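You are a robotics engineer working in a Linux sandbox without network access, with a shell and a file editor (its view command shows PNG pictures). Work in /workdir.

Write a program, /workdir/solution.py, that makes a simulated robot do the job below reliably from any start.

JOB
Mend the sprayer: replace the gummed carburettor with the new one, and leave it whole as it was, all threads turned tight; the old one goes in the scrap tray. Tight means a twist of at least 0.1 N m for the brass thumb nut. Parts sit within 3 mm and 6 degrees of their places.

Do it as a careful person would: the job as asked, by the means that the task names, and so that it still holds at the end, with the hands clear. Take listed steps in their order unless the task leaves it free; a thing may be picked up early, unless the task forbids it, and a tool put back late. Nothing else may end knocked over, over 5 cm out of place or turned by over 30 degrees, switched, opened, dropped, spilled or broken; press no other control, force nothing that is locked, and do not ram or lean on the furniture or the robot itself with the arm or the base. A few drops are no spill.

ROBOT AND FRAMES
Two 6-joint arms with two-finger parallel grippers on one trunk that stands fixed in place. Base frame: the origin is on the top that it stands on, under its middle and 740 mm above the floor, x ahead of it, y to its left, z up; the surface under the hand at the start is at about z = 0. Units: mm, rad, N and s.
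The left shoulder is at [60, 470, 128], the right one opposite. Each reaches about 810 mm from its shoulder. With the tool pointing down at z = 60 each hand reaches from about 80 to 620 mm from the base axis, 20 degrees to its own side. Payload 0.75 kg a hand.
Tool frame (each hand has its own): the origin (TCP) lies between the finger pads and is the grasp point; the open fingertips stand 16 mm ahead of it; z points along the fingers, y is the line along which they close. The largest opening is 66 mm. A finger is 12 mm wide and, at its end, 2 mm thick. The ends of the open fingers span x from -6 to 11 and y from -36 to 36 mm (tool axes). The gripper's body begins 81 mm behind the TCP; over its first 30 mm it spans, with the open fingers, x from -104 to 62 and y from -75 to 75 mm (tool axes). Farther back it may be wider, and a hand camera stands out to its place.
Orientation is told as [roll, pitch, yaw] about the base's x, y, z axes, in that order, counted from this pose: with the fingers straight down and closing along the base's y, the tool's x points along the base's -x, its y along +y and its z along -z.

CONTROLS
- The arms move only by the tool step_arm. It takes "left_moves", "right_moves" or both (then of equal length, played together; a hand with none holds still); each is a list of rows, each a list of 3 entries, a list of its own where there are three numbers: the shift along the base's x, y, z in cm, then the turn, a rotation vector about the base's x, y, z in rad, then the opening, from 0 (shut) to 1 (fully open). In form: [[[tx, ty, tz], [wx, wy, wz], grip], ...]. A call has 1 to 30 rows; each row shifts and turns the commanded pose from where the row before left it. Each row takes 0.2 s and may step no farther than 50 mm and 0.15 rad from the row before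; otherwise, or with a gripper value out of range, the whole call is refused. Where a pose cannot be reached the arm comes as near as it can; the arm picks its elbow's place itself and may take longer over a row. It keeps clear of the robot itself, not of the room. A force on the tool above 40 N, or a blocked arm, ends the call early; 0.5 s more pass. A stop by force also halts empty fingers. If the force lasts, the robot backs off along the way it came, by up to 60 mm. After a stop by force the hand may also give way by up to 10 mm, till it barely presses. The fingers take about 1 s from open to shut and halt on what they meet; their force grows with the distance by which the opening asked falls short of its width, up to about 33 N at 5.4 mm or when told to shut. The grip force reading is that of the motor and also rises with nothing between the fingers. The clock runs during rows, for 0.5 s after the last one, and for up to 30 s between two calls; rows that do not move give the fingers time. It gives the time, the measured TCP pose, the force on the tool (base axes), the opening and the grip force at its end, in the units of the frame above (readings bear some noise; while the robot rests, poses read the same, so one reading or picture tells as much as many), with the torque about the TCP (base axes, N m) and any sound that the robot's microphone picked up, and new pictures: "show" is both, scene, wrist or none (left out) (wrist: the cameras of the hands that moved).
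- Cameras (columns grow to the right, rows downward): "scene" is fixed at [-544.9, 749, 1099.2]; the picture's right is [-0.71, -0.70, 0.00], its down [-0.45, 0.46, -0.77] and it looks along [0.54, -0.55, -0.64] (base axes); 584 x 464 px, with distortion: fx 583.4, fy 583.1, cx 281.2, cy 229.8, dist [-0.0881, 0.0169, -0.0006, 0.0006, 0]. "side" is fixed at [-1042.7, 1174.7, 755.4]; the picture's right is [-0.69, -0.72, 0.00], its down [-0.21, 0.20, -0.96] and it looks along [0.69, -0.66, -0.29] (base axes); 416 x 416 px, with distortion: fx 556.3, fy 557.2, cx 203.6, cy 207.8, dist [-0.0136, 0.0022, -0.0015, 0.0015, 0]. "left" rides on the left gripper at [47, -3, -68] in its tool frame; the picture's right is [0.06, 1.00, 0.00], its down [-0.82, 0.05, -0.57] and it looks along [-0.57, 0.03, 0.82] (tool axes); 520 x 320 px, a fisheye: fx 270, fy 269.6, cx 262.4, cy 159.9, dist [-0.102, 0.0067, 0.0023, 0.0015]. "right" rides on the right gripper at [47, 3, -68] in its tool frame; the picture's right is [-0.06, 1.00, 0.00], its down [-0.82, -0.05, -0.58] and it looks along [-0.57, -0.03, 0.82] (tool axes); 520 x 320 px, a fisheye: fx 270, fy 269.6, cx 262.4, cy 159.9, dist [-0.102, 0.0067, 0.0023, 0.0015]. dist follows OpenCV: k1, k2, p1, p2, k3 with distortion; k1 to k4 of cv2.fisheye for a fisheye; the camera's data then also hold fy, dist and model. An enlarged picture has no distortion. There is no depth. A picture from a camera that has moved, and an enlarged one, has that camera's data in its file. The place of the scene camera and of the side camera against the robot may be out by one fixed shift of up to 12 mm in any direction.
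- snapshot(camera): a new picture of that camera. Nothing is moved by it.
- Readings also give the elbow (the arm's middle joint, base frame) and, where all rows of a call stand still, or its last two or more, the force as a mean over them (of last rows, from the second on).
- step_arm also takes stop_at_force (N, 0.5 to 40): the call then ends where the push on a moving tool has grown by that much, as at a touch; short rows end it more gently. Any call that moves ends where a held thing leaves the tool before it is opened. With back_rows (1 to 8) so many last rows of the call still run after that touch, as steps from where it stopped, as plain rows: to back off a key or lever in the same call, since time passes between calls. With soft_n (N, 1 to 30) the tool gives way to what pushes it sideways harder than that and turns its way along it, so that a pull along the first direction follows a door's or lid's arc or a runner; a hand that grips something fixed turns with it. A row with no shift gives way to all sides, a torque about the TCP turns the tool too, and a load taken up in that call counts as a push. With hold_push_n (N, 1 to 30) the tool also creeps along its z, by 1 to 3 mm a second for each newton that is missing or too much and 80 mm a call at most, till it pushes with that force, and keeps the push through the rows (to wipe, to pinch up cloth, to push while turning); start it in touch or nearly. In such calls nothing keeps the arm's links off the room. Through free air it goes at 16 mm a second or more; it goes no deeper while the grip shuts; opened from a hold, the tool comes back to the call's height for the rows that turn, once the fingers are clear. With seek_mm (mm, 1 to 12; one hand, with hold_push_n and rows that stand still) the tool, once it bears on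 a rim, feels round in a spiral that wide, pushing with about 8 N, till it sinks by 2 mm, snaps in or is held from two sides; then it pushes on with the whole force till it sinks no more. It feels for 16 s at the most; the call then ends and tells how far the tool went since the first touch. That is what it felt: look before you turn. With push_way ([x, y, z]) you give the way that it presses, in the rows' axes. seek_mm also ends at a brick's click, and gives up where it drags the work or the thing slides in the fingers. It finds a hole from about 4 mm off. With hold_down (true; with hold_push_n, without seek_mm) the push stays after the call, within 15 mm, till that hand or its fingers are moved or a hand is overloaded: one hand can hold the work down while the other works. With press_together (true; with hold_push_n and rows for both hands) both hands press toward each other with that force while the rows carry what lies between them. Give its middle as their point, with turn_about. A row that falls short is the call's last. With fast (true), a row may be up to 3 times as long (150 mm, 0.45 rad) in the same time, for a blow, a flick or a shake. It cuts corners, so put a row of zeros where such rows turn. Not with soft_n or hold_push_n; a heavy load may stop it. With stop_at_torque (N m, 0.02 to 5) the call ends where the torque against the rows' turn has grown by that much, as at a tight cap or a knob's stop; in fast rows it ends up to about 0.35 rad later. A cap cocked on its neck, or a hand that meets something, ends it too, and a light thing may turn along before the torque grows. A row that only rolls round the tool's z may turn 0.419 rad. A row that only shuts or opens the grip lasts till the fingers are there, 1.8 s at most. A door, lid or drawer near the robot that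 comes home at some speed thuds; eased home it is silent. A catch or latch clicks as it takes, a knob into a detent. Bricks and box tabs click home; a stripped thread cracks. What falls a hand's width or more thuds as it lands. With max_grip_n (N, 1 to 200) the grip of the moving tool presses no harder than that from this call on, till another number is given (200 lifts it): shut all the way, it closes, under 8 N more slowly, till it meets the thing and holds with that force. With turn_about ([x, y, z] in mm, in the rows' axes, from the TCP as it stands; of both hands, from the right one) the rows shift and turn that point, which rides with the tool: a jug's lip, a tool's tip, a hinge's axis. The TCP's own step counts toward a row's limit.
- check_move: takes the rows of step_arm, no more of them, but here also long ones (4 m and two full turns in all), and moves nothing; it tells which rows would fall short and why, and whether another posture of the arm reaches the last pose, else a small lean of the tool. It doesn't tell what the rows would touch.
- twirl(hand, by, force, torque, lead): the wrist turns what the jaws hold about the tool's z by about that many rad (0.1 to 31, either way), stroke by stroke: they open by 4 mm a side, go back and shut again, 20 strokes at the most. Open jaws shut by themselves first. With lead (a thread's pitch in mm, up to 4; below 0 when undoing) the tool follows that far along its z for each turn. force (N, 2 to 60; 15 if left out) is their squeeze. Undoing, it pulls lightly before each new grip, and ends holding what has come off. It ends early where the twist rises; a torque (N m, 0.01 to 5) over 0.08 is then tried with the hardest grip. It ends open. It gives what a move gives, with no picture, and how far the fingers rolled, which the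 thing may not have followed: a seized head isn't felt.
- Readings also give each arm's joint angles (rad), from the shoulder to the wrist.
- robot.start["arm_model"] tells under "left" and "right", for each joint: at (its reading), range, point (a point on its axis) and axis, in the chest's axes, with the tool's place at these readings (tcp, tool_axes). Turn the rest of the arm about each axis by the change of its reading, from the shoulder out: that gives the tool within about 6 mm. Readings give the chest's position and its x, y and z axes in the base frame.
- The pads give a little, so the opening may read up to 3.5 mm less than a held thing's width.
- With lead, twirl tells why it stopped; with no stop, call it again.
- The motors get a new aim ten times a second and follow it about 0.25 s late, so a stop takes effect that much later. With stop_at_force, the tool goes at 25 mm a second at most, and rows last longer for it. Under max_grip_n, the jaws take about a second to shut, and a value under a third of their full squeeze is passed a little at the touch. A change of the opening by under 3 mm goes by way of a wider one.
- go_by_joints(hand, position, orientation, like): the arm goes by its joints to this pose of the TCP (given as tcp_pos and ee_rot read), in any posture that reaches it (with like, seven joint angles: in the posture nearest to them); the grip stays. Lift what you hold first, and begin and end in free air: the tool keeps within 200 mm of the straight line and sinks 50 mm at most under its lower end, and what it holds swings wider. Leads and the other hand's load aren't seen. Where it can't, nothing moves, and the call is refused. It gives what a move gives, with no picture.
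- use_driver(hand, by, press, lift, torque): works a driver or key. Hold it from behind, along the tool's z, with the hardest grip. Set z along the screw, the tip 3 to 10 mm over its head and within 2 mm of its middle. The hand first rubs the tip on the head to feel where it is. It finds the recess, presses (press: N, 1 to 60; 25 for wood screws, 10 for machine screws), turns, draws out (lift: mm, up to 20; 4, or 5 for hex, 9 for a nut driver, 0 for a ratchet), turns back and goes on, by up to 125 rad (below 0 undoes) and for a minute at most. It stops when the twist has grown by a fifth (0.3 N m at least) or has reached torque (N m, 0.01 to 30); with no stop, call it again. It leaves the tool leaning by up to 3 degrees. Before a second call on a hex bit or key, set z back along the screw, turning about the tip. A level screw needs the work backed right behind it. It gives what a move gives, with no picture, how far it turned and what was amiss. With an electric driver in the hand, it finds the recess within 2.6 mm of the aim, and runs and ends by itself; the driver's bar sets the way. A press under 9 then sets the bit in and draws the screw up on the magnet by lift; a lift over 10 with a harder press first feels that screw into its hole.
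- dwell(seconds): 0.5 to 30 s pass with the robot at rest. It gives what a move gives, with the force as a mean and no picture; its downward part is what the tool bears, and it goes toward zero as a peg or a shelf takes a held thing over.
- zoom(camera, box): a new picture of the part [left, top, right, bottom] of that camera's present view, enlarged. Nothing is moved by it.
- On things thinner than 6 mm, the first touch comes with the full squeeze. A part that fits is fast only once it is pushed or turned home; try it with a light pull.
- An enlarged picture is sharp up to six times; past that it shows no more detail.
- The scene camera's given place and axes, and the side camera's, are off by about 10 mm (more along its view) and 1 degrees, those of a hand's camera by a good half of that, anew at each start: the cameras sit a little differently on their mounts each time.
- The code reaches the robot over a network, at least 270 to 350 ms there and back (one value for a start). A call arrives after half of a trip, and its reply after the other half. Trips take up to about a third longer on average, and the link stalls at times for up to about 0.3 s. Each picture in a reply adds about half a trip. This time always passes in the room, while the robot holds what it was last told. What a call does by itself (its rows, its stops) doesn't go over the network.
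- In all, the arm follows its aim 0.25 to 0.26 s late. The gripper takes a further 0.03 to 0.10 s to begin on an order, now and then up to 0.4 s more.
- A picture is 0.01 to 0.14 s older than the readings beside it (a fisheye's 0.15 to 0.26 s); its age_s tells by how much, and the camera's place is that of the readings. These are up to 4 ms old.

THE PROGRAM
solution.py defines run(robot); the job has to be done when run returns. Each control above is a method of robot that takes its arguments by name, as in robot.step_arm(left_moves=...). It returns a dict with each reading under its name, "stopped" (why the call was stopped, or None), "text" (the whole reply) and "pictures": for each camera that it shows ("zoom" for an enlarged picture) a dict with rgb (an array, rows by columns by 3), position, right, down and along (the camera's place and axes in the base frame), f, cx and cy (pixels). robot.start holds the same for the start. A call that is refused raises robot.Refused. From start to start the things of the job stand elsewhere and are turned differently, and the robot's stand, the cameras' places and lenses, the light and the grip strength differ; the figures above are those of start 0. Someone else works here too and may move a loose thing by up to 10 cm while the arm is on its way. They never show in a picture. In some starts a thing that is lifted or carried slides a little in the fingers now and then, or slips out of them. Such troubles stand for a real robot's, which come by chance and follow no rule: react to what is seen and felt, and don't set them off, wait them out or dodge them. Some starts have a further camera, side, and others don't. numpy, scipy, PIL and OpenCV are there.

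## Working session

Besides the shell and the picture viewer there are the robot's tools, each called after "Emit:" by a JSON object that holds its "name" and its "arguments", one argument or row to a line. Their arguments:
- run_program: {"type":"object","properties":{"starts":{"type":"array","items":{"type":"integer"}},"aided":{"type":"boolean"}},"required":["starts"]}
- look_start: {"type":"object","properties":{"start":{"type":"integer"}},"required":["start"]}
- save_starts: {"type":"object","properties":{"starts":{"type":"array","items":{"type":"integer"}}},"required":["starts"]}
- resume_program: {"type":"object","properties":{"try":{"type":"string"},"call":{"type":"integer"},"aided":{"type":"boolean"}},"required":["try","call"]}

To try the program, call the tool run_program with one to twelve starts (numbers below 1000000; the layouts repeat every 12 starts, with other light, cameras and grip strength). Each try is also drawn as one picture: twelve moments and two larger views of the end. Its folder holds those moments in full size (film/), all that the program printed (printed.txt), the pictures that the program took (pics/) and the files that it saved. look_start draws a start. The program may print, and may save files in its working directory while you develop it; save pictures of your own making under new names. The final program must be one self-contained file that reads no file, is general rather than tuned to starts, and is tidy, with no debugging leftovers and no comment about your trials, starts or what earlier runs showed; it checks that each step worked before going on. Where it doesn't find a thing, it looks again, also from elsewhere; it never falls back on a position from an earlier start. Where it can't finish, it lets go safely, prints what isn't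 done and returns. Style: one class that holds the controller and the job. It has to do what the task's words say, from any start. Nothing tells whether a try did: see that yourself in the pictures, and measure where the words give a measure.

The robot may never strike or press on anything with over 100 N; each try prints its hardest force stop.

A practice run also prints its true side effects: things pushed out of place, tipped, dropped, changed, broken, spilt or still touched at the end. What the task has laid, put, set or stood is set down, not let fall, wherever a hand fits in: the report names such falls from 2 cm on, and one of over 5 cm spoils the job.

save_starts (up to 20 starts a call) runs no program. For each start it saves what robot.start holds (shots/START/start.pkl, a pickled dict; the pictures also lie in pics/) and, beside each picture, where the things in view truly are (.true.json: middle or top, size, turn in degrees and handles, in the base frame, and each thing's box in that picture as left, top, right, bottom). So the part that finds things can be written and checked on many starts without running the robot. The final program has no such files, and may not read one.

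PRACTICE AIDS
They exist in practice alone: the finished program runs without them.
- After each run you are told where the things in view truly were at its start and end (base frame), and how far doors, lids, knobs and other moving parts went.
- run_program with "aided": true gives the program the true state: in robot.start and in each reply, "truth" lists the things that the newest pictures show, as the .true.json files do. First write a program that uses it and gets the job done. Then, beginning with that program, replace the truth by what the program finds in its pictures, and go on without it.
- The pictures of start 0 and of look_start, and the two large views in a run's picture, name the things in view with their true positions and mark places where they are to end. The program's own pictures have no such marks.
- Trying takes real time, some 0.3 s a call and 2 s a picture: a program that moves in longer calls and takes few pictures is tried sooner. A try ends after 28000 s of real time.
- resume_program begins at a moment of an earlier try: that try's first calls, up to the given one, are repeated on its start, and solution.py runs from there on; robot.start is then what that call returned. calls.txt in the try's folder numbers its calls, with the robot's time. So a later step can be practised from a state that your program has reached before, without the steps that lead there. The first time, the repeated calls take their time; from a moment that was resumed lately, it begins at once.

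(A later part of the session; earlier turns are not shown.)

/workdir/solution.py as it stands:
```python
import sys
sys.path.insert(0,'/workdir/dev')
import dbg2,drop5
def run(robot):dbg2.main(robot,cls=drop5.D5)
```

Emit:
{"name": "run_program", "arguments": {
  "starts": [333,335],
  "aided": true
}}

```text
start 333: the program ran to its end; ended at 991 s after 458 calls; force stops 0; side effects: gummed carb was dropped, not set down; picture: runs/042_start333/film.png
truly, at the start (base frame, mm): new carburettor middle [277.0, 192.0, 15.0], turned -44.0 degrees; cream filter housing middle [155.0, 40.0, 178.0], turned 90.0 degrees; black filter cover middle [155.0, 40.0, 194.0], turned 90.0 degrees; brass thumb nut middle [155.0, 18.0, 211.0], turned 90.0 degrees; brass thumb nut middle [155.0, 62.0, 211.0], turned 90.0 degrees; gummed carburettor middle [159.0, 40.0, 157.0], turned 90.0 degrees; scrap tray top [235.0, 390.0, 4.0], turned 90.0 degrees; scrap tray middle [235.0, 390.0, 12.0], turned 90.0 degrees
truly, at the end (base frame, mm): new carburettor middle [159.0, 40.0, 157.0], turned 91.0 degrees; cream filter housing middle [155.0, 40.0, 178.0], turned 92.0 degrees; yellow filter foam middle [155.0, 39.0, 186.0], turned 92.0 degrees; black filter cover middle [155.0, 41.0, 194.0], turned 92.0 degrees; brass thumb nut middle [155.0, 18.0, 211.0], turned -55.0 degrees; brass thumb nut middle [155.0, 62.0, 211.0], turned -173.0 degrees; gummed carburettor middle [246.0, 384.0, 19.0], turned 121.0 degrees; scrap tray top [235.0, 390.0, 4.0], turned 90.0 degrees; scrap tray middle [235.0, 390.0, 12.0], turned 90.0 degrees
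DROPPED gummed [([254.0, 376.0, 19.0], 0)]
Trying to put the gummed carburettor in the scrap tray: dropped
The sprayer is mended.

start 335: the program ran to its end; ended at 920 s after 421 calls; force stops 0; side effects: gummed carb was dropped, not set down; picture: runs/042_start335/film.png
truly, at the start (base frame, mm): new carburettor middle [222.0, -207.0, 15.0], turned -18.0 degrees; cream filter housing middle [145.0, -40.0, 178.0], turned -90.0 degrees; black filter cover middle [145.0, -40.0, 194.0], turned -90.0 degrees; brass thumb nut middle [145.0, -18.0, 211.0], turned -90.0 degrees; brass thumb nut middle [145.0, -62.0, 211.0], turned -90.0 degrees; gummed carburettor middle [140.0, -40.0, 157.0], turned -90.0 degrees; scrap tray top [19.0, -224.0, 4.0], turned -179.0 degrees
truly, at the end (base frame, mm): new carburettor middle [140.0, -40.0, 157.0], turned -90.0 degrees; cream filter housing middle [145.0, -40.0, 178.0], turned -90.0 degrees; black filter cover middle [145.0, -39.0, 194.0], turned -89.0 degrees; brass thumb nut middle [145.0, -18.0, 211.0], turned -117.0 degrees; brass thumb nut middle [145.0, -62.0, 211.0], turned 18.0 degrees; gummed carburettor middle [16.0, -227.0, 19.0], turned -31.0 degrees; scrap tray top [19.0, -224.0, 4.0], turned -179.0 degrees; carburettor leaflet middle [439.0, 86.0, 133.0], turned -109.0 degrees
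DROPPED gummed [([15.0, -230.0, 19.0], 0)]
Trying to put the gummed carburettor in the scrap tray: dropped
The sprayer is mended.
```

```bash
cd /workdir && cp prog.py dev/prog_v9.py && wc prog.py && cat dev/wrapper.py && cat sm.sh && ls runs | tail -5
```

```text
 1671  9854 78396 prog.py
import sys
sys.path.insert(0,'/workdir/dev')
import dbg2
def run(robot):dbg2.main(robot)
#!/bin/bash
# sm.sh rundir : short summary
grep -n "^==\|RECOVER\|check_hold\|held\|inspect\|measure\|sits" $1/trace.txt | awk '{$1=$1};1' | sed 's/^\([0-9]*\): /\1:/' | awk '/held/{printf " | %s",substr($0,index($0,"held"));next}{printf "\n%s",substr($0,1,110)}' | head -${2:-120}; echo
041_start333
041_start334
041_start335
042_start333
042_start335
```

```bash
cd /workdir && sed -n 1,420p prog.py
```

```text
"""Mends the sprayer: swaps its gummed carburettor for the new one and puts filter and nuts back."""
from itertools import product
from types import SimpleNamespace

import cv2
import numpy as np
from scipy.spatial.transform import Rotation

# ---------------------------------------------------------------- poses

UP = np.array([0, 0, 1.0])


def pose(p=(0, 0, 0), R=None):
    T = np.eye(4)
    T[:3, 3] = p
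    if R is not None:
        T[:3, :3] = R
    return T


def rx(a):
    c, s = np.cos(a), np.sin(a)
    return np.array([[1, 0, 0], [0, c, -s], [0, s, c]])


def ry(a):
    c, s = np.cos(a), np.sin(a)
    return np.array([[c, 0, s], [0, 1, 0], [-s, 0, c]])


def rz(a):
    c, s = np.cos(a), np.sin(a)
    return np.array([[c, -s, 0], [s, c, 0], [0, 0, 1]])


def level(x, y, z, yaw=0.0):
    return pose((x, y, z), rz(yaw))


def yaw_of(T):
    return np.arctan2(T[1, 0], T[0, 0])


def inv(T):
    return pose(-T[:3, :3].T @ T[:3, 3], T[:3, :3].T)


def carry(T, P):
    return np.asarray(P, float) @ T[:3, :3].T + T[:3, 3]


def rotvec(R):
    return Rotation.from_matrix(R).as_rotvec()


def twist(x):
    return pose(x[:3], cv2.Rodrigues(np.array(x[3:], float))[0])


def untwist(T):
    return np.r_[T[:3, 3], rotvec(T[:3, :3])]


def raised(T, dz, up=UP):
    return pose(dz * up) @ T


def unit(v):
    return v / (np.linalg.norm(v, axis=-1, keepdims=True) + 1e-12)


def wrap(a):
    return (a + np.pi) % (2 * np.pi) - np.pi


def apart(A, B):
    return np.linalg.norm(A[:2, 3] - B[:2, 3])


def steps(d, w=(0, 0, 0), pace=25.0):
    """A shift d and a turn w, cut into rows of at most pace."""
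    d, w = np.asarray(d, float), np.asarray(w, float)
    n = int(max(np.ceil(np.linalg.norm(d) / pace), np.ceil(np.linalg.norm(w) / 0.145), 1))
    return [(d / n, w / n)] * n


def between(A, B):
    return B[:3, 3] - A[:3, 3], rotvec(B[:3, :3] @ A[:3, :3].T)


# ---------------------------------------------------------------- arm

DOWN = np.diag([-1.0, 1.0, -1.0])
SIDE = {"left": -1, "right": 1}
OTHER = {"left": "right", "right": "left"}
UPPER, CRANK, FORE, HAND = np.hypot(300, 60), np.arctan2(60, 300), 300.0, 199.8
JAWS, TIPS, FOOT = 66.0, 16.0, 568.0
LEAST = np.array([-3.0, -1.75, CRANK + 0.33, -2.0, 0.3, -2.95])
MOST = np.array([3.0, 1.2, 3.0, 2.0, 2.14, 2.95])
SLACK = np.array([0, 0, 0.13, 0, 0.04, 0])
# Per arm: joint offsets, sag, and the shift and turn of the hand's camera.
ARM_SPREAD = np.r_[[0.025, 0.02, 0.02, 0.04, 0.03, 0.04], [0.008, 0.012, 0.008], [0.4, 0.3, 0.7], [0.005] * 3]


def shoulder(hand):
    return np.array([60.0, -470.0 * SIDE[hand], 128.0])


def forward(hand, q):
    g = SIDE[hand]
    waist = rz(g * q[0])
    elbow = shoulder(hand) + waist @ ry(q[1] + CRANK)[:, 2] * UPPER
    R = waist @ ry(q[1] + q[2])
    wrist = elbow + R[:, 2] * FORE
    R = R @ rz(g * q[3]) @ ry(q[4]) @ rz(g * q[5])
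    return pose(wrist + R[:, 2] * HAND, R)


def joints(hand, T):
    g = SIDE[hand]
    d = T[:3, 3] - T[:3, 2] * HAND - shoulder(hand)
    span = min(np.linalg.norm(d), UPPER + FORE - 1e-3)
    waist = np.arctan2(d[1], d[0])
    upper = np.arctan2(np.hypot(d[0], d[1]), d[2])
    upper -= np.arccos((UPPER**2 + span**2 - FORE**2) / (2 * UPPER * span))
    bend = np.pi - np.arccos((UPPER**2 + FORE**2 - span**2) / (2 * UPPER * FORE))
    M = (rz(waist) @ ry(upper + bend)).T @ T[:3, :3]
    return np.array([g * waist, upper - CRANK, bend + CRANK, g * np.arctan2(M[1, 2], M[0, 2]),
                     np.arccos(np.clip(M[2, 2], -1, 1)), g * np.arctan2(M[2, 1], -M[2, 0])])


def downward(x, y, z, yaw=0.0):
    return pose((x, y, z), rz(yaw) @ DOWN)


def heading(T):
    return np.arctan2(-T[1, 0], -T[0, 0])


def overhang(q):
    """How far from the robot's middle the upper arm stands out sideways when it leans back."""
    return 470 + (17 - 300 * np.sin(q[1])) * np.sin(q[0]) + 42 * abs(np.cos(q[0]))


def joint_error(q, k):
    """How far the joints truly stand from their readings: offsets k[:6], sag k[6:9]."""
    tool = np.sin(q[1] + q[2] + q[4])
    fore = np.sin(q[1] + q[2]) + 0.25 * tool
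    upper = fore + 1.5 * np.sin(q[1] + CRANK)
    return k[:6] + np.array([0, k[6] * upper, k[7] * fore, 0, k[8] * tool, 0])


# ---------------------------------------------------------------- cameras

def make_view(picture):
    axes = np.array([picture["right"], picture["down"], picture["along"]]).T
    rgb = np.ascontiguousarray(picture["rgb"])
    soft = cv2.GaussianBlur(np.sqrt(rgb.astype(np.float32) + 8) * 16, (0, 0), 0.8)
    r, g, b = np.moveaxis(np.log(cv2.GaussianBlur(rgb.astype(np.float32), (0, 0), 0.8) + 10), 2, 0)
    return SimpleNamespace(
        tone=np.dstack([r - g, b - g, (r + g + b) / 3]),
        rgb=rgb, gx=cv2.Sobel(soft, cv2.CV_32F, 1, 0) / 8, gy=cv2.Sobel(soft, cv2.CV_32F, 0, 1) / 8,
        f=np.array([picture["f"], picture.get("fy", picture["f"])]),
        c=np.array([picture["cx"], picture["cy"]]), dist=picture.get("dist"),
        fisheye=picture.get("model") == "fisheye", blind=np.zeros(rgb.shape[:2], bool),
        pose=pose(picture["position"], Rotation.from_matrix(axes).as_matrix()))


def project(view, P):
    k = view.dist
    if view.fisheye:
        r = np.hypot(P[..., 0], P[..., 1]) + 1e-9
        t = np.arctan2(r, P[..., 2])
        u = t * t
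        xy = P[..., :2] * (t * (1 + u * (k[0] + u * (k[1] + u * (k[2] + u * k[3])))) / r)[..., None]
    else:
        xy = P[..., :2] / np.maximum(P[..., 2:], 1e-3)
        if k is not None:
            u = np.minimum((xy * xy).sum(-1, keepdims=True), 1.5)
            xy = xy * (1 + u * (k[0] + u * k[1]))
    return xy * view.f + view.c


def sight_line(view, uv):
    want = (np.asarray(uv, float) - view.c) / view.f
    xy = want.copy()
    for _ in range(12):
        if view.fisheye:
            t = np.linalg.norm(xy, axis=-1, keepdims=True) + 1e-9
            ray = np.concatenate([xy * np.sin(t) / t, np.cos(t)], -1)
        else:
            ray = unit(np.concatenate([xy, np.ones_like(xy[..., :1])], -1))
        xy += want - (project(view, ray) - view.c) / view.f
    return ray


def sample(image, uv, how=cv2.INTER_LINEAR):
    m = uv.reshape(-1, uv.shape[-2], 2).astype(np.float32)
    out = np.concatenate([cv2.remap(image, m[i:i + 30000], None, how) for i in range(0, len(m), 30000)])
    return out.reshape(uv.shape[:-1] + image.shape[2:])


# ---------------------------------------------------------------- shapes and their outlines

def rounded(a, b, r, at=(0, 0)):
    t = (np.linspace(0, np.pi / 2, 6) + np.arange(4)[:, None] * np.pi / 2)
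    corners = np.array([[1, 1], [-1, 1], [-1, -1], [1, -1]]) * [a / 2 - r, b / 2 - r]
    return (corners[:, None] + r * np.stack([np.cos(t), np.sin(t)], -1)).reshape(-1, 2) + at


def circle(r, at=(0, 0)):
    t = np.arange(24) * np.pi / 12
    return r * np.c_[np.cos(t), np.sin(t)] + at


def trace(polygon, z, step):
    """Points (first three columns) and directions (last three) along a level polygon."""
    e = np.roll(polygon, -1, 0) - polygon
    ends = np.r_[0, np.cumsum(np.linalg.norm(e, axis=1))]
    n = max(int(ends[-1] / step), 14)
    t = (np.arange(n) + 0.5) * ends[-1] / n
    i = np.searchsorted(ends, t) - 1
    return np.c_[polygon[i] + unit(e[i]) * (t - ends[i])[:, None], np.full(n, z), unit(e[i]), np.zeros(n)]


def prism(polygon, z0, z1, edges="top bottom side", marks=(), step=2.0, play=0.0):
    """An upright convex solid; edges names the ones that show, marks are openings in its top.

    A shape is a list of solids. Its first one may have play: it can lie that far aside against the others.
    """
    e = unit(np.roll(polygon, -1, 0) - polygon)
    n = np.c_[e[:, 1], -e[:, 0]]
    lines = [np.zeros((0, 6))] + [trace(m, z1, step) for m in marks]
    lines += [trace(polygon, z, step) for z, name in ((z1, "top"), (z0, "bottom")) if name in edges]
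    heights = np.arange(z0 + step / 2, z1, step) if "side" in edges else []
    return SimpleNamespace(
        lines=np.concatenate(lines), play=play,
        corners=np.reshape([[*corner, z, 0, 0, 1] for corner in polygon for z in heights], (len(n), -1, 6)),
        normals=np.r_[np.c_[n, np.zeros(len(n))], [[0, 0, 1], [0, 0, -1]]],
        offsets=np.r_[(n * polygon).sum(1), z1, -z0])


def moved(shape, T):
    def shifted(lines):
        return np.concatenate([carry(T, lines[..., :3]), lines[..., 3:] @ T[:3, :3].T], -1)

    return [SimpleNamespace(lines=shifted(s.lines), play=s.play, corners=shifted(s.corners),
                            normals=s.normals @ T[:3, :3].T, offsets=s.offsets - s.normals @ inv(T)[:3, 3])
            for s in shape]


def hidden(solid, eye, P):
    """Which of the points P the solid hides from the eye."""
    rate = (P - eye) @ solid.normals.T
    t = (solid.offsets - 0.05 - solid.normals @ eye) / np.where(rate == 0, 1e-9, rate)
    enter, leave = np.where(rate < 0, t, 0).max(1), np.where(rate >= 0, t, 9).min(1)
    return (enter < leave) & (enter < 1 - 0.3 / np.linalg.norm(P - eye, axis=1))


def outline(view, T, shape):
    """The points and directions of the edges of shape that show when it stands at T in the camera's frame."""
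    eye = inv(T)[:3, 3]
    solids = [s for s in shape if s.normals is not None]
    lines = [s.lines for s in shape]
    for s in solids:
        facing = s.normals[:-2] @ eye > s.offsets[:-2]
        lines.append(s.corners[facing != np.roll(facing, 1)].reshape(-1, 6))
    lines = np.concatenate(lines)
    uv = project(view, carry(T, lines[:, :3]))
    keep = ((uv > 3) & (uv < np.array(view.blind.shape[::-1]) - 4)).all(1)
    lines, uv = lines[keep], uv[keep].astype(int)
    lines = lines[~view.blind[uv[:, 1], uv[:, 0]]]
    for s in solids:
        lines = lines[~hidden(s, eye, lines[:, :3])]
    return lines[:, :3], lines[:, 3:]


def edge_pixels(view, T, P, D):
    uv = project(view, carry(T, P))
    t = unit(project(view, carry(T, P + 0.2 * D)) - uv)
    return uv, np.stack([t[..., 1], -t[..., 0]], -1)


def edge_strength(view, uv, n, how=cv2.INTER_CUBIC):
    gx, gy = sample(view.gx, uv, how), sample(view.gy, uv, how)
    across = np.linalg.norm(gx * n[..., :1] + gy * n[..., 1:], axis=-1)
    along = np.linalg.norm(gx * n[..., 1:] - gy * n[..., :1], axis=-1)
    return np.maximum(across - 0.5 * along, 0)


def slide(view, T, shape, reach, turns=(0,), scales=(1,)):
    """Poses near T, best first, at which the outline lies on edges after a shift of up to reach pixels."""
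    P, D = outline(view, T, shape)
    if len(P) < 12:
        return [T]
    pick = np.linspace(0, len(P) - 1, min(len(P), 90)).astype(int)
    P, D = P[pick], D[pick]
    s = np.arange(-reach, reach + 1, 2.0)
    shifts = np.stack(np.meshgrid(s, s), -1).reshape(-1, 2)
    found = []
    for turn in turns:
        for scale in scales:
            middle = carry(T, P.mean(0))
            T1 = pose(middle * (scale - 1)) @ T @ level(0, 0, 0, turn)
            uv, n = edge_pixels(view, T1, P, D)
            score = np.tanh(edge_strength(view, uv + shifts[:, None], n, cv2.INTER_LINEAR) / 6).mean(1)
            middle = carry(T1, P.mean(0))
            there = sight_line(view, project(view, middle) + shifts[score.argmax()]) * np.linalg.norm(middle)
            found.append((score.max(), pose(there - middle) @ T1))
    return [T1 for _, T1 in sorted(found, key=lambda f: -f[0])]


def fit(view, T, shape, prior, spread, ranges=(6, 4, 3, 2, 2)):
    """Draws the outline of shape onto the picture's edges; spread is the covariance of the prior pose."""
    stiffness = np.linalg.inv(spread)
    for reach in ranges:
        P, D = outline(view, T, shape)
        if len(P) < 12:
            return SimpleNamespace(T=T, score=0.0, information=np.zeros((6, 6)), doubt=0.0)
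        uv, n = edge_pixels(view, T, P, D)
        s = np.arange(-reach - 1.5, reach + 1.51, 0.5)
        profile = edge_strength(view, uv[:, None] + s[:, None] * n[:, None], n[:, None])
        a, b, c = profile[:, :-2], profile[:, 1:-1], profile[:, 2:]
        place = s[1:-1] + np.clip(0.25 * (a - c) / np.minimum(a - 2 * b + c, -1e-6), -0.5, 0.5)
        merit = np.where((b >= a) & (b > c), np.tanh(np.maximum(b - 1, 0) / 6), 0)
        rows = np.arange(len(P))
        for step in range(5):
            across = [((project(view, carry(T @ twist(e), P)) - uv) * n).sum(1)
                      for e in np.r_[np.zeros((1, 6)), np.eye(6) * 1e-4]]
            J = (np.array(across[1:]) - across[0]).T / 1e-4
            gap = across[0][:, None] - place
            weight = merit / (1 + (gap / max(reach * 0.5 * 0.85**step, 0.7))**2)**1.5
            best = weight.argmax(1)
            gap, weight = gap[rows, best], weight[rows, best] * 0.25
            information = J.T @ (J * weight[:, None])
            off = untwist(inv(prior) @ T)
            T = T @ twist(-np.linalg.solve(information + stiffness, J.T @ (weight * gap) + stiffness @ off))
    close = abs(gap) < np.maximum(0.6 * view.f[0] / np.linalg.norm(carry(T, P), axis=1), 1)
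    good = close & (merit[rows, best] > 0.15)
    return SimpleNamespace(T=T, score=good.mean(), information=information, doubt=off @ stiffness @ off)


def worth(found):
    return found.score - 0.004 * found.doubt


def best_fit(view, starts, shape, prior, spread):
    best = max((fit(view, T, shape, prior, spread) for T in starts), key=worth)
    if shape[0].play:
        fits = []
        for d in ground((0, 0), shape[0].play, shape[0].play / 2).reshape(-1, 2):
            fits.append(fit(view, best.T, moved(shape[:1], level(*d, 0)) + shape[1:], prior, spread, (4, 2, 2)))
            fits[-1].doubt += 4 * d @ d
        best = max(fits, key=worth)
    return best


def settle(view, T, shape, reach, play):
    """The fit of shape from a rough guess T in the base frame."""
    T = inv(view.pose) @ T
    return fit(view, slide(view, T, shape, reach)[0], shape, T, sigmas(*play))


def sigmas(*s):
    return np.diag(np.square(s))


# Straight edges of one finger that the hand's camera sees, from the middle of its gripping face.
FINGER_EDGES = np.array([[[7.6, 0.0, 16.0], [-0.4, 0.0, 16.0]], [[-1.4, 0.04, 14.01], [-25.06, 6.45, -52.76]],
                         [[9.13, 2.25, 14.64], [18.61, 23.8, -33.7]], [[10.8, 5.96, -43.42], [19.44, 7.16, -52.66]],
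                         [[16.21, 7.47, -55.8], [2.0, 7.06, -55.91]]])
FINGER_RIM = np.array([[-25.4, 6.5, -53], [-1.4, 0, 14], [-1.4, 0, 16], [9.1, 0, 16], [9.1, 2.3, 16],
                       [18.6, 24, -33.7], [34, 30, -45], [34, 45, -60], [4, 45, -60]])


def finger_shape(opening):
    t = np.linspace(0.03, 0.97, 20)[:, None, None]
    P = (FINGER_EDGES[:, 0] * (1 - t) + FINGER_EDGES[:, 1] * t).reshape(-1, 3) + [0, opening / 2, 0]
    lines = np.c_[P, np.tile(unit(FINGER_EDGES[:, 1] - FINGER_EDGES[:, 0]), (20, 1))]
    return [SimpleNamespace(lines=np.r_[lines, lines * [1, -1, 1, 1, -1, 1]], normals=None)]


def finger_mask(view, eye, opening):
    mask = np.zeros(view.blind.shape, np.uint8)
    rim = np.linspace(FINGER_RIM, np.roll(FINGER_RIM, -1, 0), 12, axis=1).reshape(-1, 3) + [0, opening / 2, 0]
    for g in (1, -1):
        cv2.fillPoly(mask, [np.int32(project(view, carry(inv(eye), rim * [1, g, 1])).round())], 1)
    return cv2.dilate(mask, np.ones((7, 7))) > 0


# ---------------------------------------------------------------- finding things by their colours

def ramp(x, low, high):
    return np.clip((x - low) / (high - low), 0, 1) * 2 - 1


def colours(view, bench):
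    """How well each pixel matches each colour, from -1 to 1; bench is the tint of the bench in this camera.

    "other" is all but the bench, and "part" all but the bench and the tray.
    """
    red, blue, light = np.moveaxis(view.tone, 2, 0)
    glare = ramp(view.rgb[..., 0].astype(np.float32), 215, 245)
    other = np.maximum(ramp(np.linalg.norm(view.tone[..., :2] - bench, axis=2), 0.13, 0.27), glare)
    plain = light[(other < 0) & ~view.blind]
    light = light - np.median(plain if len(plain) > 500 else light)
    window = np.ones((21, 21))
    paper = cv2.morphologyEx(np.minimum(ramp(light, 0.05, 0.35), other), cv2.MORPH_CLOSE, window)
    ink = cv2.dilate(cv2.morphologyEx(light, cv2.MORPH_BLACKHAT, window[:9, :9]), np.ones((41, 41)))
    tray = ramp(red + np.minimum(blue, 0), 0.25, 0.55)
    return {"other": other, "red": tray, "part": np.minimum(other, -tray), "dark": ramp(-light, 0.1, 0.5),
            "brass": np.maximum(np.minimum(ramp(-blue, 0.25, 0.55), ramp(red + blue, 0.4, 0.1)), glare),
            "orange": np.minimum(ramp(red, 0.1, 0.35), ramp(-blue, 0.15, 0.45)),
            "print": np.minimum(paper, ramp(ink, 0.15, 0.35))}


def ground(centre, radius, cell):
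    s = np.arange(-int(radius / cell), int(radius / cell) + 1) * cell
    return np.stack(np.meshgrid(s, s), -1) + centre
```

```bash
cd /workdir && cp dev/wrapper.py solution.py && sed -n 420,860p prog.py
```

```text
    return np.stack(np.meshgrid(s, s), -1) + centre


def lookup(view, xy, z):
    """The pixels of the points xy at the height z, and whether the view shows them."""
    P = carry(inv(view.pose), np.concatenate([xy, np.full(xy.shape[:-1] + (1,), z)], -1))
    uv = project(view, P)
    return uv, (sample(np.float32(~view.blind), uv) > 0.99) & (P[..., 2] > 0.45 * np.linalg.norm(P, axis=-1))


def plan(views, colour, xy, z):
    """One colour at the points xy of the level z, as the views show it; 0 where none does."""
    total, count = 0, 0
    for view in views:
        uv, seen = lookup(view, xy, z)
        total, count = total + seen * sample(view.colours[colour], uv), count + seen
    return np.float32(total / np.maximum(count, 1))


def search(views, pattern, centre, radius, cell, turns, floor=0.0):
    """The four best level poses of a pattern on a floor within radius of centre, each with its score (1 at best).

    A pattern's layers are: colour, height, polygon, width of a rim that lacks the colour, weight.
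    """
    size = max(np.linalg.norm(polygon, axis=1).max() + rim for _, _, polygon, rim, _ in pattern)
    xy = ground(centre, radius + size, cell)
    half = int(size / cell) + 1
    plans = [plan(views, colour, xy, floor + z) for colour, z, *_ in pattern]
    best, turned = np.full(xy.shape[:2], -9.0), np.zeros(xy.shape[:2])
    for turn in turns:
        score = 0
        for layer, (_, _, polygon, rim, weight) in zip(plans, pattern):
            mask = np.zeros((2 * half + 1,) * 2, np.uint8)
            corners = polygon @ rz(turn)[:2, :2].T / cell + half
            cv2.fillPoly(mask, [np.int32(corners * 16)], 1, shift=4)
            kernel = mask / mask.sum()
            if rim:
                around = (cv2.distanceTransform(1 - mask, cv2.DIST_L2, 5) <= rim / cell) & (mask == 0)
                kernel = (kernel - around / around.sum()) / 2
            score = score + weight * cv2.filter2D(layer, -1, kernel)
        best, turned = np.maximum(best, score), np.where(score > best, turn, turned)
    best[np.linalg.norm(xy - centre, axis=2) > radius] = -9
    found = []
    for _ in range(4):
        i = np.unravel_index(best.argmax(), best.shape)
        found.append((level(*xy[i], floor, turned[i]), best[i] / sum(abs(layer[4]) for layer in pattern)))
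        best[np.linalg.norm(xy - xy[i], axis=2) < max(0.4 * size, 20)] = -9
    return found


def patch(x0, x1, y0, y1):
    return np.array([[x0, y0], [x1, y0], [x1, y1], [x0, y1]], float)


def angles(n, span=2 * np.pi):
    return np.arange(n) * span / n


# ---------------------------------------------------------------- room to move

def box(x0, x1, y0, y1, z0, z1, margin=0.0, frame=np.eye(4)):
    low, high = np.array([x0, y0, z0], float), np.array([x1, y1, z1], float)
    return SimpleNamespace(T=frame @ pose((low + high) / 2), half=(high - low) / 2, margin=margin)


def placed(T, boxes):
    return [SimpleNamespace(T=T @ b.T, half=b.half, margin=b.margin) for b in boxes]


def skin(b, n=3):
    s = np.linspace(-1, 1, n)
    return carry(b.T, np.stack(np.meshgrid(s, s, s), -1).reshape(-1, 3) * (b.half + b.margin))


def distance(boxes, P):
    """How far each of the points P lies from the nearest box."""
    T = np.array([b.T for b in boxes])
    d = abs((P - T[:, None, :3, 3]) @ T[:, :3, :3]) - np.array([b.half for b in boxes])[:, None]
    d = np.linalg.norm(np.maximum(d, 0), axis=2) + np.minimum(d.max(2), 0)
    return (d - np.array([b.margin for b in boxes])[:, None]).min(0)


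def covered(view, boxes):
    """The pixels that the boxes cover."""
    mask = np.zeros(view.blind.shape, np.uint8)
    for b in boxes:
        P = carry(inv(view.pose), skin(b, 7))
        P = P[P[:, 2] > 0.3 * np.linalg.norm(P, axis=1)]
        if len(P):
            cv2.fillConvexPoly(mask, cv2.convexHull(np.int32(project(view, P))), 1)
    return mask > 0


# Balls (x, y, z, radius) that fill a finger, from its gripping face, and the rest of the hand.
FINGER = np.array([[3.5, 1, 12, 5], [3, 3, 0, 8], [2, 6, -15, 12], [0, 10, -35, 18], [0, 8, -60, 24]])
PALM = np.array([[0, y, -88, 28] for y in (-52, -26, 0, 26, 52)]
                + [[51, 0, -83, 16], [-82, 0, -121, 33], [0, 0, -130, 36], [0, 0, -175, 36]])


def arm_balls(hand, T, opening, q):
    finger = FINGER + [0, opening / 2, 0, 0]
    balls = np.r_[finger, finger * [1, -1, 1, 1], PALM]
    elbow = shoulder(hand) + rz(SIDE[hand] * q[0]) @ ry(q[1] + CRANK)[:, 2] * UPPER
    forearm = np.linspace(carry(T, (0, 0, -HAND)), elbow, 12)
    return np.r_[carry(T, balls[:, :3]), forearm], np.r_[balls[:, 3], [30] * 12]


ROBOT = [box(-38, 38, -38, 38, 0, 32, 10), box(-15, 15, -15, 15, 0, 70, 20),
         box(0, 0, 0, 0, 0, 510, 24, pose((0, 0, 75), ry(-0.319)))]
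ROBOT += [box(0, 120, y - 60, y + 60, 0, top, margin) for y in (-470, 470) for top, margin in ((0, 45), (150, 18))]


# ---------------------------------------------------------------- the things; each frame lies in the thing's underside

STUD = 22.0
CARB_Z, HOUSING_Z, COVER_Z, NUT_Z, STUD_TIP = 142.0, 172.0, 184.0, 204.0, 213.0
THREAD, TRAY_FLOOR = 6.0, 4.0


def holes(r):
    return [circle(r, (x, 0)) for x in (-STUD, STUD)]


NUT = [prism(circle(9.6), 3, 14.6, "top side", step=1.5)]
NUT_WITH_COLLAR = [prism(circle(9.8), 0, 11.6, step=1.5),
                   prism(circle(6.8), 11.6, 15, "top side", marks=[circle(2.7)], step=1.5)]
SLOTS = [rounded(3, 30, 1.45, (x, 0)) for x in (-8.1, -2.7, 2.7, 8.1)]
COVER = [prism(rounded(76, 56, 7.5), 0, 20, marks=SLOTS + holes(3.35))]
HOUSING = [prism(rounded(66, 46, 4.2), 3.5, 24.5, "top side", marks=holes(4.4), play=1.8),
           prism(rounded(76, 56, 7.5), 0, 12)]
CARB = [prism(rounded(57, 31.9, 5.8), 0, 30, marks=holes(3.35) + [circle(7.5)], step=1.5),
        prism(rounded(31, 4, 0.1, (0, -18)), 2, 28, ""), prism(circle(8.5, (0, -25)), 7, 23, "")]
FLANGE = [prism(rounded(60, 36, 7), CARB_Z - 8, CARB_Z, "top", marks=[circle(7.5)], step=1.5)]

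ENGINE = [box(*sides, 0, top) for *sides, top in (
    (-88, 94, -51, 92, 10), (33, 63, -46, 122, 143), (63, 76, 0, 80, 118), (-75, 35, -5, 92, 122),
    (-44, 34, -66, 0, 106), (-12, 62, -88, -45, 85), (-30, 30, -18, 18, CARB_Z), (-25, 25, -3, 3, NUT_Z))]
ENGINE += [box(x - 3, x + 3, -3, 3, NUT_Z, STUD_TIP) for x in (-STUD, STUD)]
ENGINE_FAR = [("brass", 212, hole, 0, 0.5) for hole in holes(9)] + [
    ("dark", 195, patch(-36, 36, -26, 26), 0, 1), ("dark", 80, patch(-70, 30, 10, 85), 0, 1),
    ("red", 80, patch(-40, 30, -62, -20), 0, 1.5), ("red", 80, patch(-70, 63, 20, 110), 0, -0.7),
    ("other", 70, patch(-70, 63, -60, 100), 0, 1)]
ENGINE_TOP = [("brass", 217, hole, 6, 1) for hole in holes(9.5)] + [("other", 204, patch(-38, 38, -28, 28), 0, 0.5)]
COWL = [("red", 106, patch(-40, 30, -62, -30), 0, 1)]


def grasps(width, tips, yaws, leans=(0,), shifts=(0,), handy=False, back=3.0):
    """Ways to take a part, with the fingertips that high and shifted along it; a handy one also serves to fit it."""
    return [SimpleNamespace(T=downward(x, 0, tips, yaw) @ pose(R=ry(lean)) @ pose((-back, 0, -TIPS)),
                            width=width, jaws=min(width + 22, JAWS), handy=handy, then=None)
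            for x in shifts for lean in leans for yaw in yaws]


def tipping(yaws, form, frame):
    """Ways to take a nut aslant; put down aslant the other way, it rests in the form that has that frame."""
    grasp = grasps(18.3, -3.5, [0], handy=True)[0]
    return [SimpleNamespace(**{**vars(grasp), "T": pose((0, 0, 9), rz(yaw) @ ry(0.7)) @ grasp.T,
                               "then": (form, level(0, 0, 0, yaw) @ frame)}) for yaw in yaws]


def nut_forms():
    """The ways in which a nut can rest: upright, on its side with its cap toward +x, and upside down."""
    to_side, to_upright = pose((-9.3, 0, 6), ry(np.pi / 2)), pose((-9, 0, 9.3), ry(np.pi / 2))
    upright = dict(shape=NUT, turns=[0.0], height=15,
                   grasps=grasps(18.3, 4, angles(12), handy=True, back=1) + grasps(18.3, 5, angles(12), (0.4, -0.4)))
    side = dict(shape=moved(NUT_WITH_COLLAR, inv(to_side)), turns=angles(24), height=19,
                grasps=tipping([0], upright, to_upright) + grasps(18.3, 5, angles(2), (0, 0.4, -0.4)))
    upturned = dict(shape=moved(NUT, level(0, 0, -3)), turns=[0.0], height=15,
                    grasps=tipping(angles(12), side, to_side) + grasps(18.3, 4, angles(12), (0, 0.4, -0.4)))
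    return upright, side, upturned


UPRIGHT, ON_SIDE, UPTURNED = nut_forms()


def shows_bore(view, T):
    """Whether a nut that stands at T in the camera's frame has its dark bore on top."""
    rings = [carry(T, trace(circle(r), 15, 1)[None, :, :3]) for r in (5.5, 1.2)]
    face, bore = (np.median(sample(view.tone[..., 2], project(view, ring))) for ring in rings)
    return face - bore > 0.5


def make_nut(x):
    return SimpleNamespace(
        name="thumb nut", kind="nut", at="engine", seat=level(x, 0, NUT_Z), boxes=[box(-3, 3, -3, 3, 7, 8, 7)],
        pattern=[("brass", 14, circle(9.5), 8, 1), ("part", 10, circle(11), 10, 1)], **UPRIGHT)


def make_shell(name, seat, shape, height, hollow, tips, pattern):
    """A half of the air filter; hollow is how high its holes begin, and tips how high the fingers end."""
    return SimpleNamespace(
        name=name, kind="shell", at="engine", seat=level(0, 0, seat), shape=shape, turns=angles(18, np.pi),
        height=height, hollow=hollow, boxes=[box(-33, 33, -23, 23, 5, height - 5, 5)], pattern=pattern,
        grasps=grasps(55.4, tips, angles(2), handy=True)
        + grasps(55.4, tips + 2.5, angles(2), (0, 0.3, -0.3, 0.55, -0.55), (0, 18, -18)))


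def make_cover():
    pattern = [("part", 17, patch(-38, 38, -28, 28), 14, 1), ("brass", 20, patch(-30, 30, -20, 20), 0, -0.3)]
    return make_shell("filter cover", COVER_Z, COVER, 20, 12.5, 4.5, pattern)


def make_housing():
    pattern = [("part", 16, patch(-38, 38, -28, 28), 14, 0.5), ("brass", 23, patch(-33, 33, -23, 23), 12, 1)]
    return make_shell("filter housing with its foam", HOUSING_Z, HOUSING, 24.5, 0, 1.0, pattern)


def make_carb(name, at, bulb):
    return SimpleNamespace(
        name=name, kind="carb", at=at, seat=level(0, 0, CARB_Z), shape=CARB, turns=angles(36),
        height=30, hollow=0, boxes=[box(-24, 24, -14, 19, 5, 25, 5), box(-2, 2, -26, -20, 13, 17, 7)],
        pattern=[("part", 26, patch(-28, 28, -18, 19), 16, 1), (bulb, 18, circle(6.5, (0, -27)), 0, 0.4)],
        grasps=grasps(56.3, 12, (np.pi / 2, -np.pi / 2), (0, 0.2, -0.2, 0.4, -0.4), handy=True)
        + grasps(56.3, 14, (np.pi / 2, -np.pi / 2), (0.6, -0.6)))


def make_tray():
    return SimpleNamespace(
        name="scrap tray", kind="tray", at="lost", turns=angles(24, np.pi), height=24,
        pattern=[("red", 20, patch(-70, 70, -60, 60), 16, 1)],
        boxes=[box(x - 2, x + 2, -60, 60, 0, 24) for x in (-68, 68)]
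        + [box(-70, 70, y - 2, y + 2, 0, 24) for y in (-58, 58)])


def make_leaflet():
    def strip(colour, x0, x1, z, weight):
        return colour, z, patch(x0, x1, 0.728 * z - 108, 0.728 * z - 84), 0, weight

    face = [strip("other", -210, 210, 25, 1)] + [strip("print", -210, 210, z, 0.7) for z in (80, 160, 230)]
    ends = [strip("print", x - 16, x + 16, z, -0.25) for z in (20, 120, 220) for x in (-232, 232)]
    edges = [("other", 0, patch(-210, 210, -122, -100), 0, -1.5), ("print", 265, patch(-210, 210, 110, 140), 0, -1)]
    return SimpleNamespace(
        name="leaflet", kind="leaflet", at="lost", turns=angles(72), pattern=face + ends + edges,
        boxes=[box(-210, 210, 0, 0, 0, 328, 12, pose((0, -96, 0), rx(-0.63))), box(-210, 210, 40, 96, 0, 200, 12)])


ROOM = 18.0
HOVER = 100.0
STROKE = 5.6
NUT_GRIP = 30.0
TIGHT = 0.16
# How far, along and about its own axes, a thing may be from where it is expected.
FIXED, LEVEL, ASLANT = np.zeros(6), np.array([4, 4, 0, 0, 0, 0.12]), np.array([4, 4, 3, 0.1, 0.1, 0.12])


class Mechanic:
    """Drives both arms through the job.

    The arms' readings are off by millimetres and degrees, so each picture of a known shape also updates a belief
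    about those errors and about the engine's place; all poses here are true poses under that belief.
    A thing is at the "engine", "loose" (T in the base frame), in a hand (T in the tool's frame),
    in the "tray", or "lost" (T is where it was last).
    """

    def __init__(self, robot):
        self.robot = robot
        self.now = robot.start
        self.grip = {hand: 1.0 for hand in SIDE}
        self.told = {hand: DOWN for hand in SIDE}
        self.mount, self.tints, self.glimpses = {}, {}, {}
        self.edge = {hand: FOOT for hand in SIDE}
        self.belief = np.zeros(33)
        self.spread = sigmas(*ARM_SPREAD, *ARM_SPREAD, 0, 0, 0)
        self.main = None
        self.hold = {}
        self.slack = SLACK
        self.troubled = False
        self.overview, self.taken, self.mistaken, self.missed = [], [], [], []
        self.nuts = [make_nut(-STUD), make_nut(STUD)]
        self.cover, self.housing = make_cover(), make_housing()
        self.old = make_carb("gummed carburettor", "engine", "part")
        self.new = make_carb("new carburettor", "lost", "orange")
        self.tray, self.leaflet = make_tray(), make_leaflet()
        self.parts = [self.old, self.new, self.housing, self.cover, *self.nuts]
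        self.things = self.parts + [self.tray, self.leaflet]

    # ------------------------------------------------------------ the job

    def jobs(self):
        first, second = self.nuts
        return [("find the sprayer", self.survey),
                ("take off the first nut", self.park, first),
                ("take off the second nut", self.park, second),
                ("take off the filter cover", self.park, self.cover),
                ("take off the filter housing", self.park, self.housing),
                ("put the gummed carburettor in the scrap tray", self.scrap, self.old),
                ("fit the new carburettor", self.slide_on, self.new),
                ("refit the filter housing", self.slide_on, self.housing),
                ("refit the filter cover", self.slide_on, self.cover),
                ("tighten the first nut", self.screw_on, first),
                ("tighten the second nut", self.screw_on, second)]

    def work(self):
        jobs = self.jobs()
        while jobs and self.persist(*jobs[0]):
            jobs.pop(0)
        for hand in SIDE:
            self.persist(f"clear the {hand} hand", self.clear, hand)
        print("Not done: " + "; ".join(job[0] for job in jobs) if jobs else "The sprayer is mended.")

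    def persist(self, what, step, *things):
        for _ in range(8):
            try:
                if self.troubled:
                    self.troubled = False
                    self.recover()
                step(*things)
                return True
            except (RuntimeError, self.robot.Refused) as trouble:
                self.troubled = True
                print(f"Trying to {what}: {trouble}")
        return False

    def recover(self):
        """Opens each hand that has no part firmly in it, and lifts the hands clear."""
        for hand in SIDE:
            part = self.load(hand)
            if part and not self.holds(hand):
                self.lose(part)
            if not self.load(hand):
                self.play(hand, [min(max(self.opening(hand) + 14, 36), JAWS)], max_grip_n=200)
            here = self.tool(hand)
            self.rise(hand, 280 if apart(here, self.engine()) < 50 else 140)

    def clear(self, hand):
        part = self.load(hand)
        if part:
            self.set_down(part, self.free_spot(part))
        self.rest(hand)

    def park(self, part):
        if part.at == "engine":
            self.take_off(part)
        else:
            self.fetch(self.main, part)
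        self.set_down(part, self.free_spot(part))

    def scrap(self, part):
        for _ in range(4):
            if self.tray.at == "lost":
                self.seek(self.tray)
            rooms = {hand: self.tray_spot(hand, part, inv(part.grasps[0].T))[0] for hand in SIDE}
            hand = self.main if rooms[self.main] > 0.6 * ROOM else max(SIDE, key=rooms.get)
            self.fetch(hand, part, "tray")
            if part.at == "tray":
                return
            spot = self.tray_spot(hand, part, part.T)[1]
            self.travel(hand, self.hover(hand, spot @ inv(part.T)))
            if self.stays(self.tray, self.look(hand)):
                self.set_down(part, spot)
                if part.at == "tray":
                    return
        raise RuntimeError("the scrap tray is not where it was")

    def slide_on(self, part):
        """Lowers a part with two holes over the studs till it rests on its seat."""
        hand = self.main
        self.fetch(hand, part, "engine")
        if part.at == "engine":
            return
        if part.kind == "shell" and not self.reaches(hand, self.engine(250) @ inv(part.T)):
            part.T = part.T @ level(0, 0, 0, np.pi)
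        self.travel(hand, self.engine(250) @ inv(part.T))
        entry = STUD_TIP - part.hollow
        for shift in ((0, 0), (0, 0), (0, 1.5), (0, -1.5), (1.5, 0), (-1.5, 0)):
            self.check_hold(part)
            self.line_up(hand, self.engine(entry) @ pose((*shift, 0)) @ inv(part.T), 0.6)
            if self.lower(part, entry - 12, touch=False) < 6:
                self.lower(part, part.seat[2, 3], 10)
                self.check_hold(part)
                if self.height(part) < part.seat[2, 3] + 4:
                    break
            self.play(hand, steps((0, 0, STUD_TIP + 24 - self.height(part)), pace=5))
        else:
            self.set_down(part, self.free_spot(part))
            raise RuntimeError(f"the {part.name} does not go over the studs")
        self.release(part, "engine")
        self.rise(hand, 250)
        if not self.inspect(hand):
            part.at = "lost"
            raise RuntimeError(f"the {part.name} is not seen on its seat")

    def screw_on(self, nut):
        hand = self.main
        self.fetch(hand, nut, "engine")
        if nut.at == hand:
            self.start_thread(nut)
        for _ in range(3):
            self.run_down(nut)
            if self.tighten(nut):
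                break
        else:
            raise RuntimeError("the nut does not get tight")
        self.rise(hand, 260)
        if not self.confirms(lambda: self.inspect(hand) and self.sits(nut)):
            raise RuntimeError("the nut is not down on the cover")

    # ------------------------------------------------------------ nuts

    def wound(self, T, way):
        """The tool's pose over the part at T with the wrist wound back for a stroke in (1) or out (-1)."""
        hand = self.main
        out = T[:2, 3] - shoulder(hand)[:2]
        return downward(*T[:3, 3], np.arctan2(out[1], out[0]) + way * STROKE / 2)

    def over_nut(self, nut, way, risen=0.0):
        return self.wound(raised(self.engine() @ nut.seat, 21 + risen), way) @ pose((-1, 0, 0))

    def roll(self, hand, angle, pace=0.41):
        n = int(abs(angle) / pace) + 1
        return [(np.zeros(3), self.told[hand][:, 2] * angle / n)] * n

    def wind_back(self, nut, way):
        """Lets go of the nut and winds the wrist back for the next stroke, centred again if it has rolled aside."""
        hand = self.main
        here, stud = self.tool(hand), self.engine() @ nut.seat
        if apart(here, stud) > 3.5:
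            self.play(hand, [30])
            self.aim(hand, downward(*stud[:2, 3], here[2, 3], heading(here)), 1.2, 4)
        angle = -way * STROKE / 2 - SIDE[hand] * joints(hand, self.reading(hand))[5]
        self.play(hand, [30] + self.roll(hand, angle))

    def comes_off(self):
        """Pulls lightly on the held nut; where it stays, the hand goes back."""
        hand = self.main
        z = self.tool(hand)[2, 3]
        for pull in (10, 4):
            self.play(hand, steps((0, 0, pull), pace=4))
        if self.tool(hand)[2, 3] > z + 4.5:
            return True
        self.play(hand, steps((0, 0, -14), pace=4))
        return False

    def unscrew(self, nut):
        hand = self.main
        for stroke in range(12):
            self.grasp(hand, nut.grasps[0])
            self.play(hand, self.roll(hand, -STROKE))
            if stroke >= 5 and self.comes_off():
                return
            self.wind_back(nut, -1)
```

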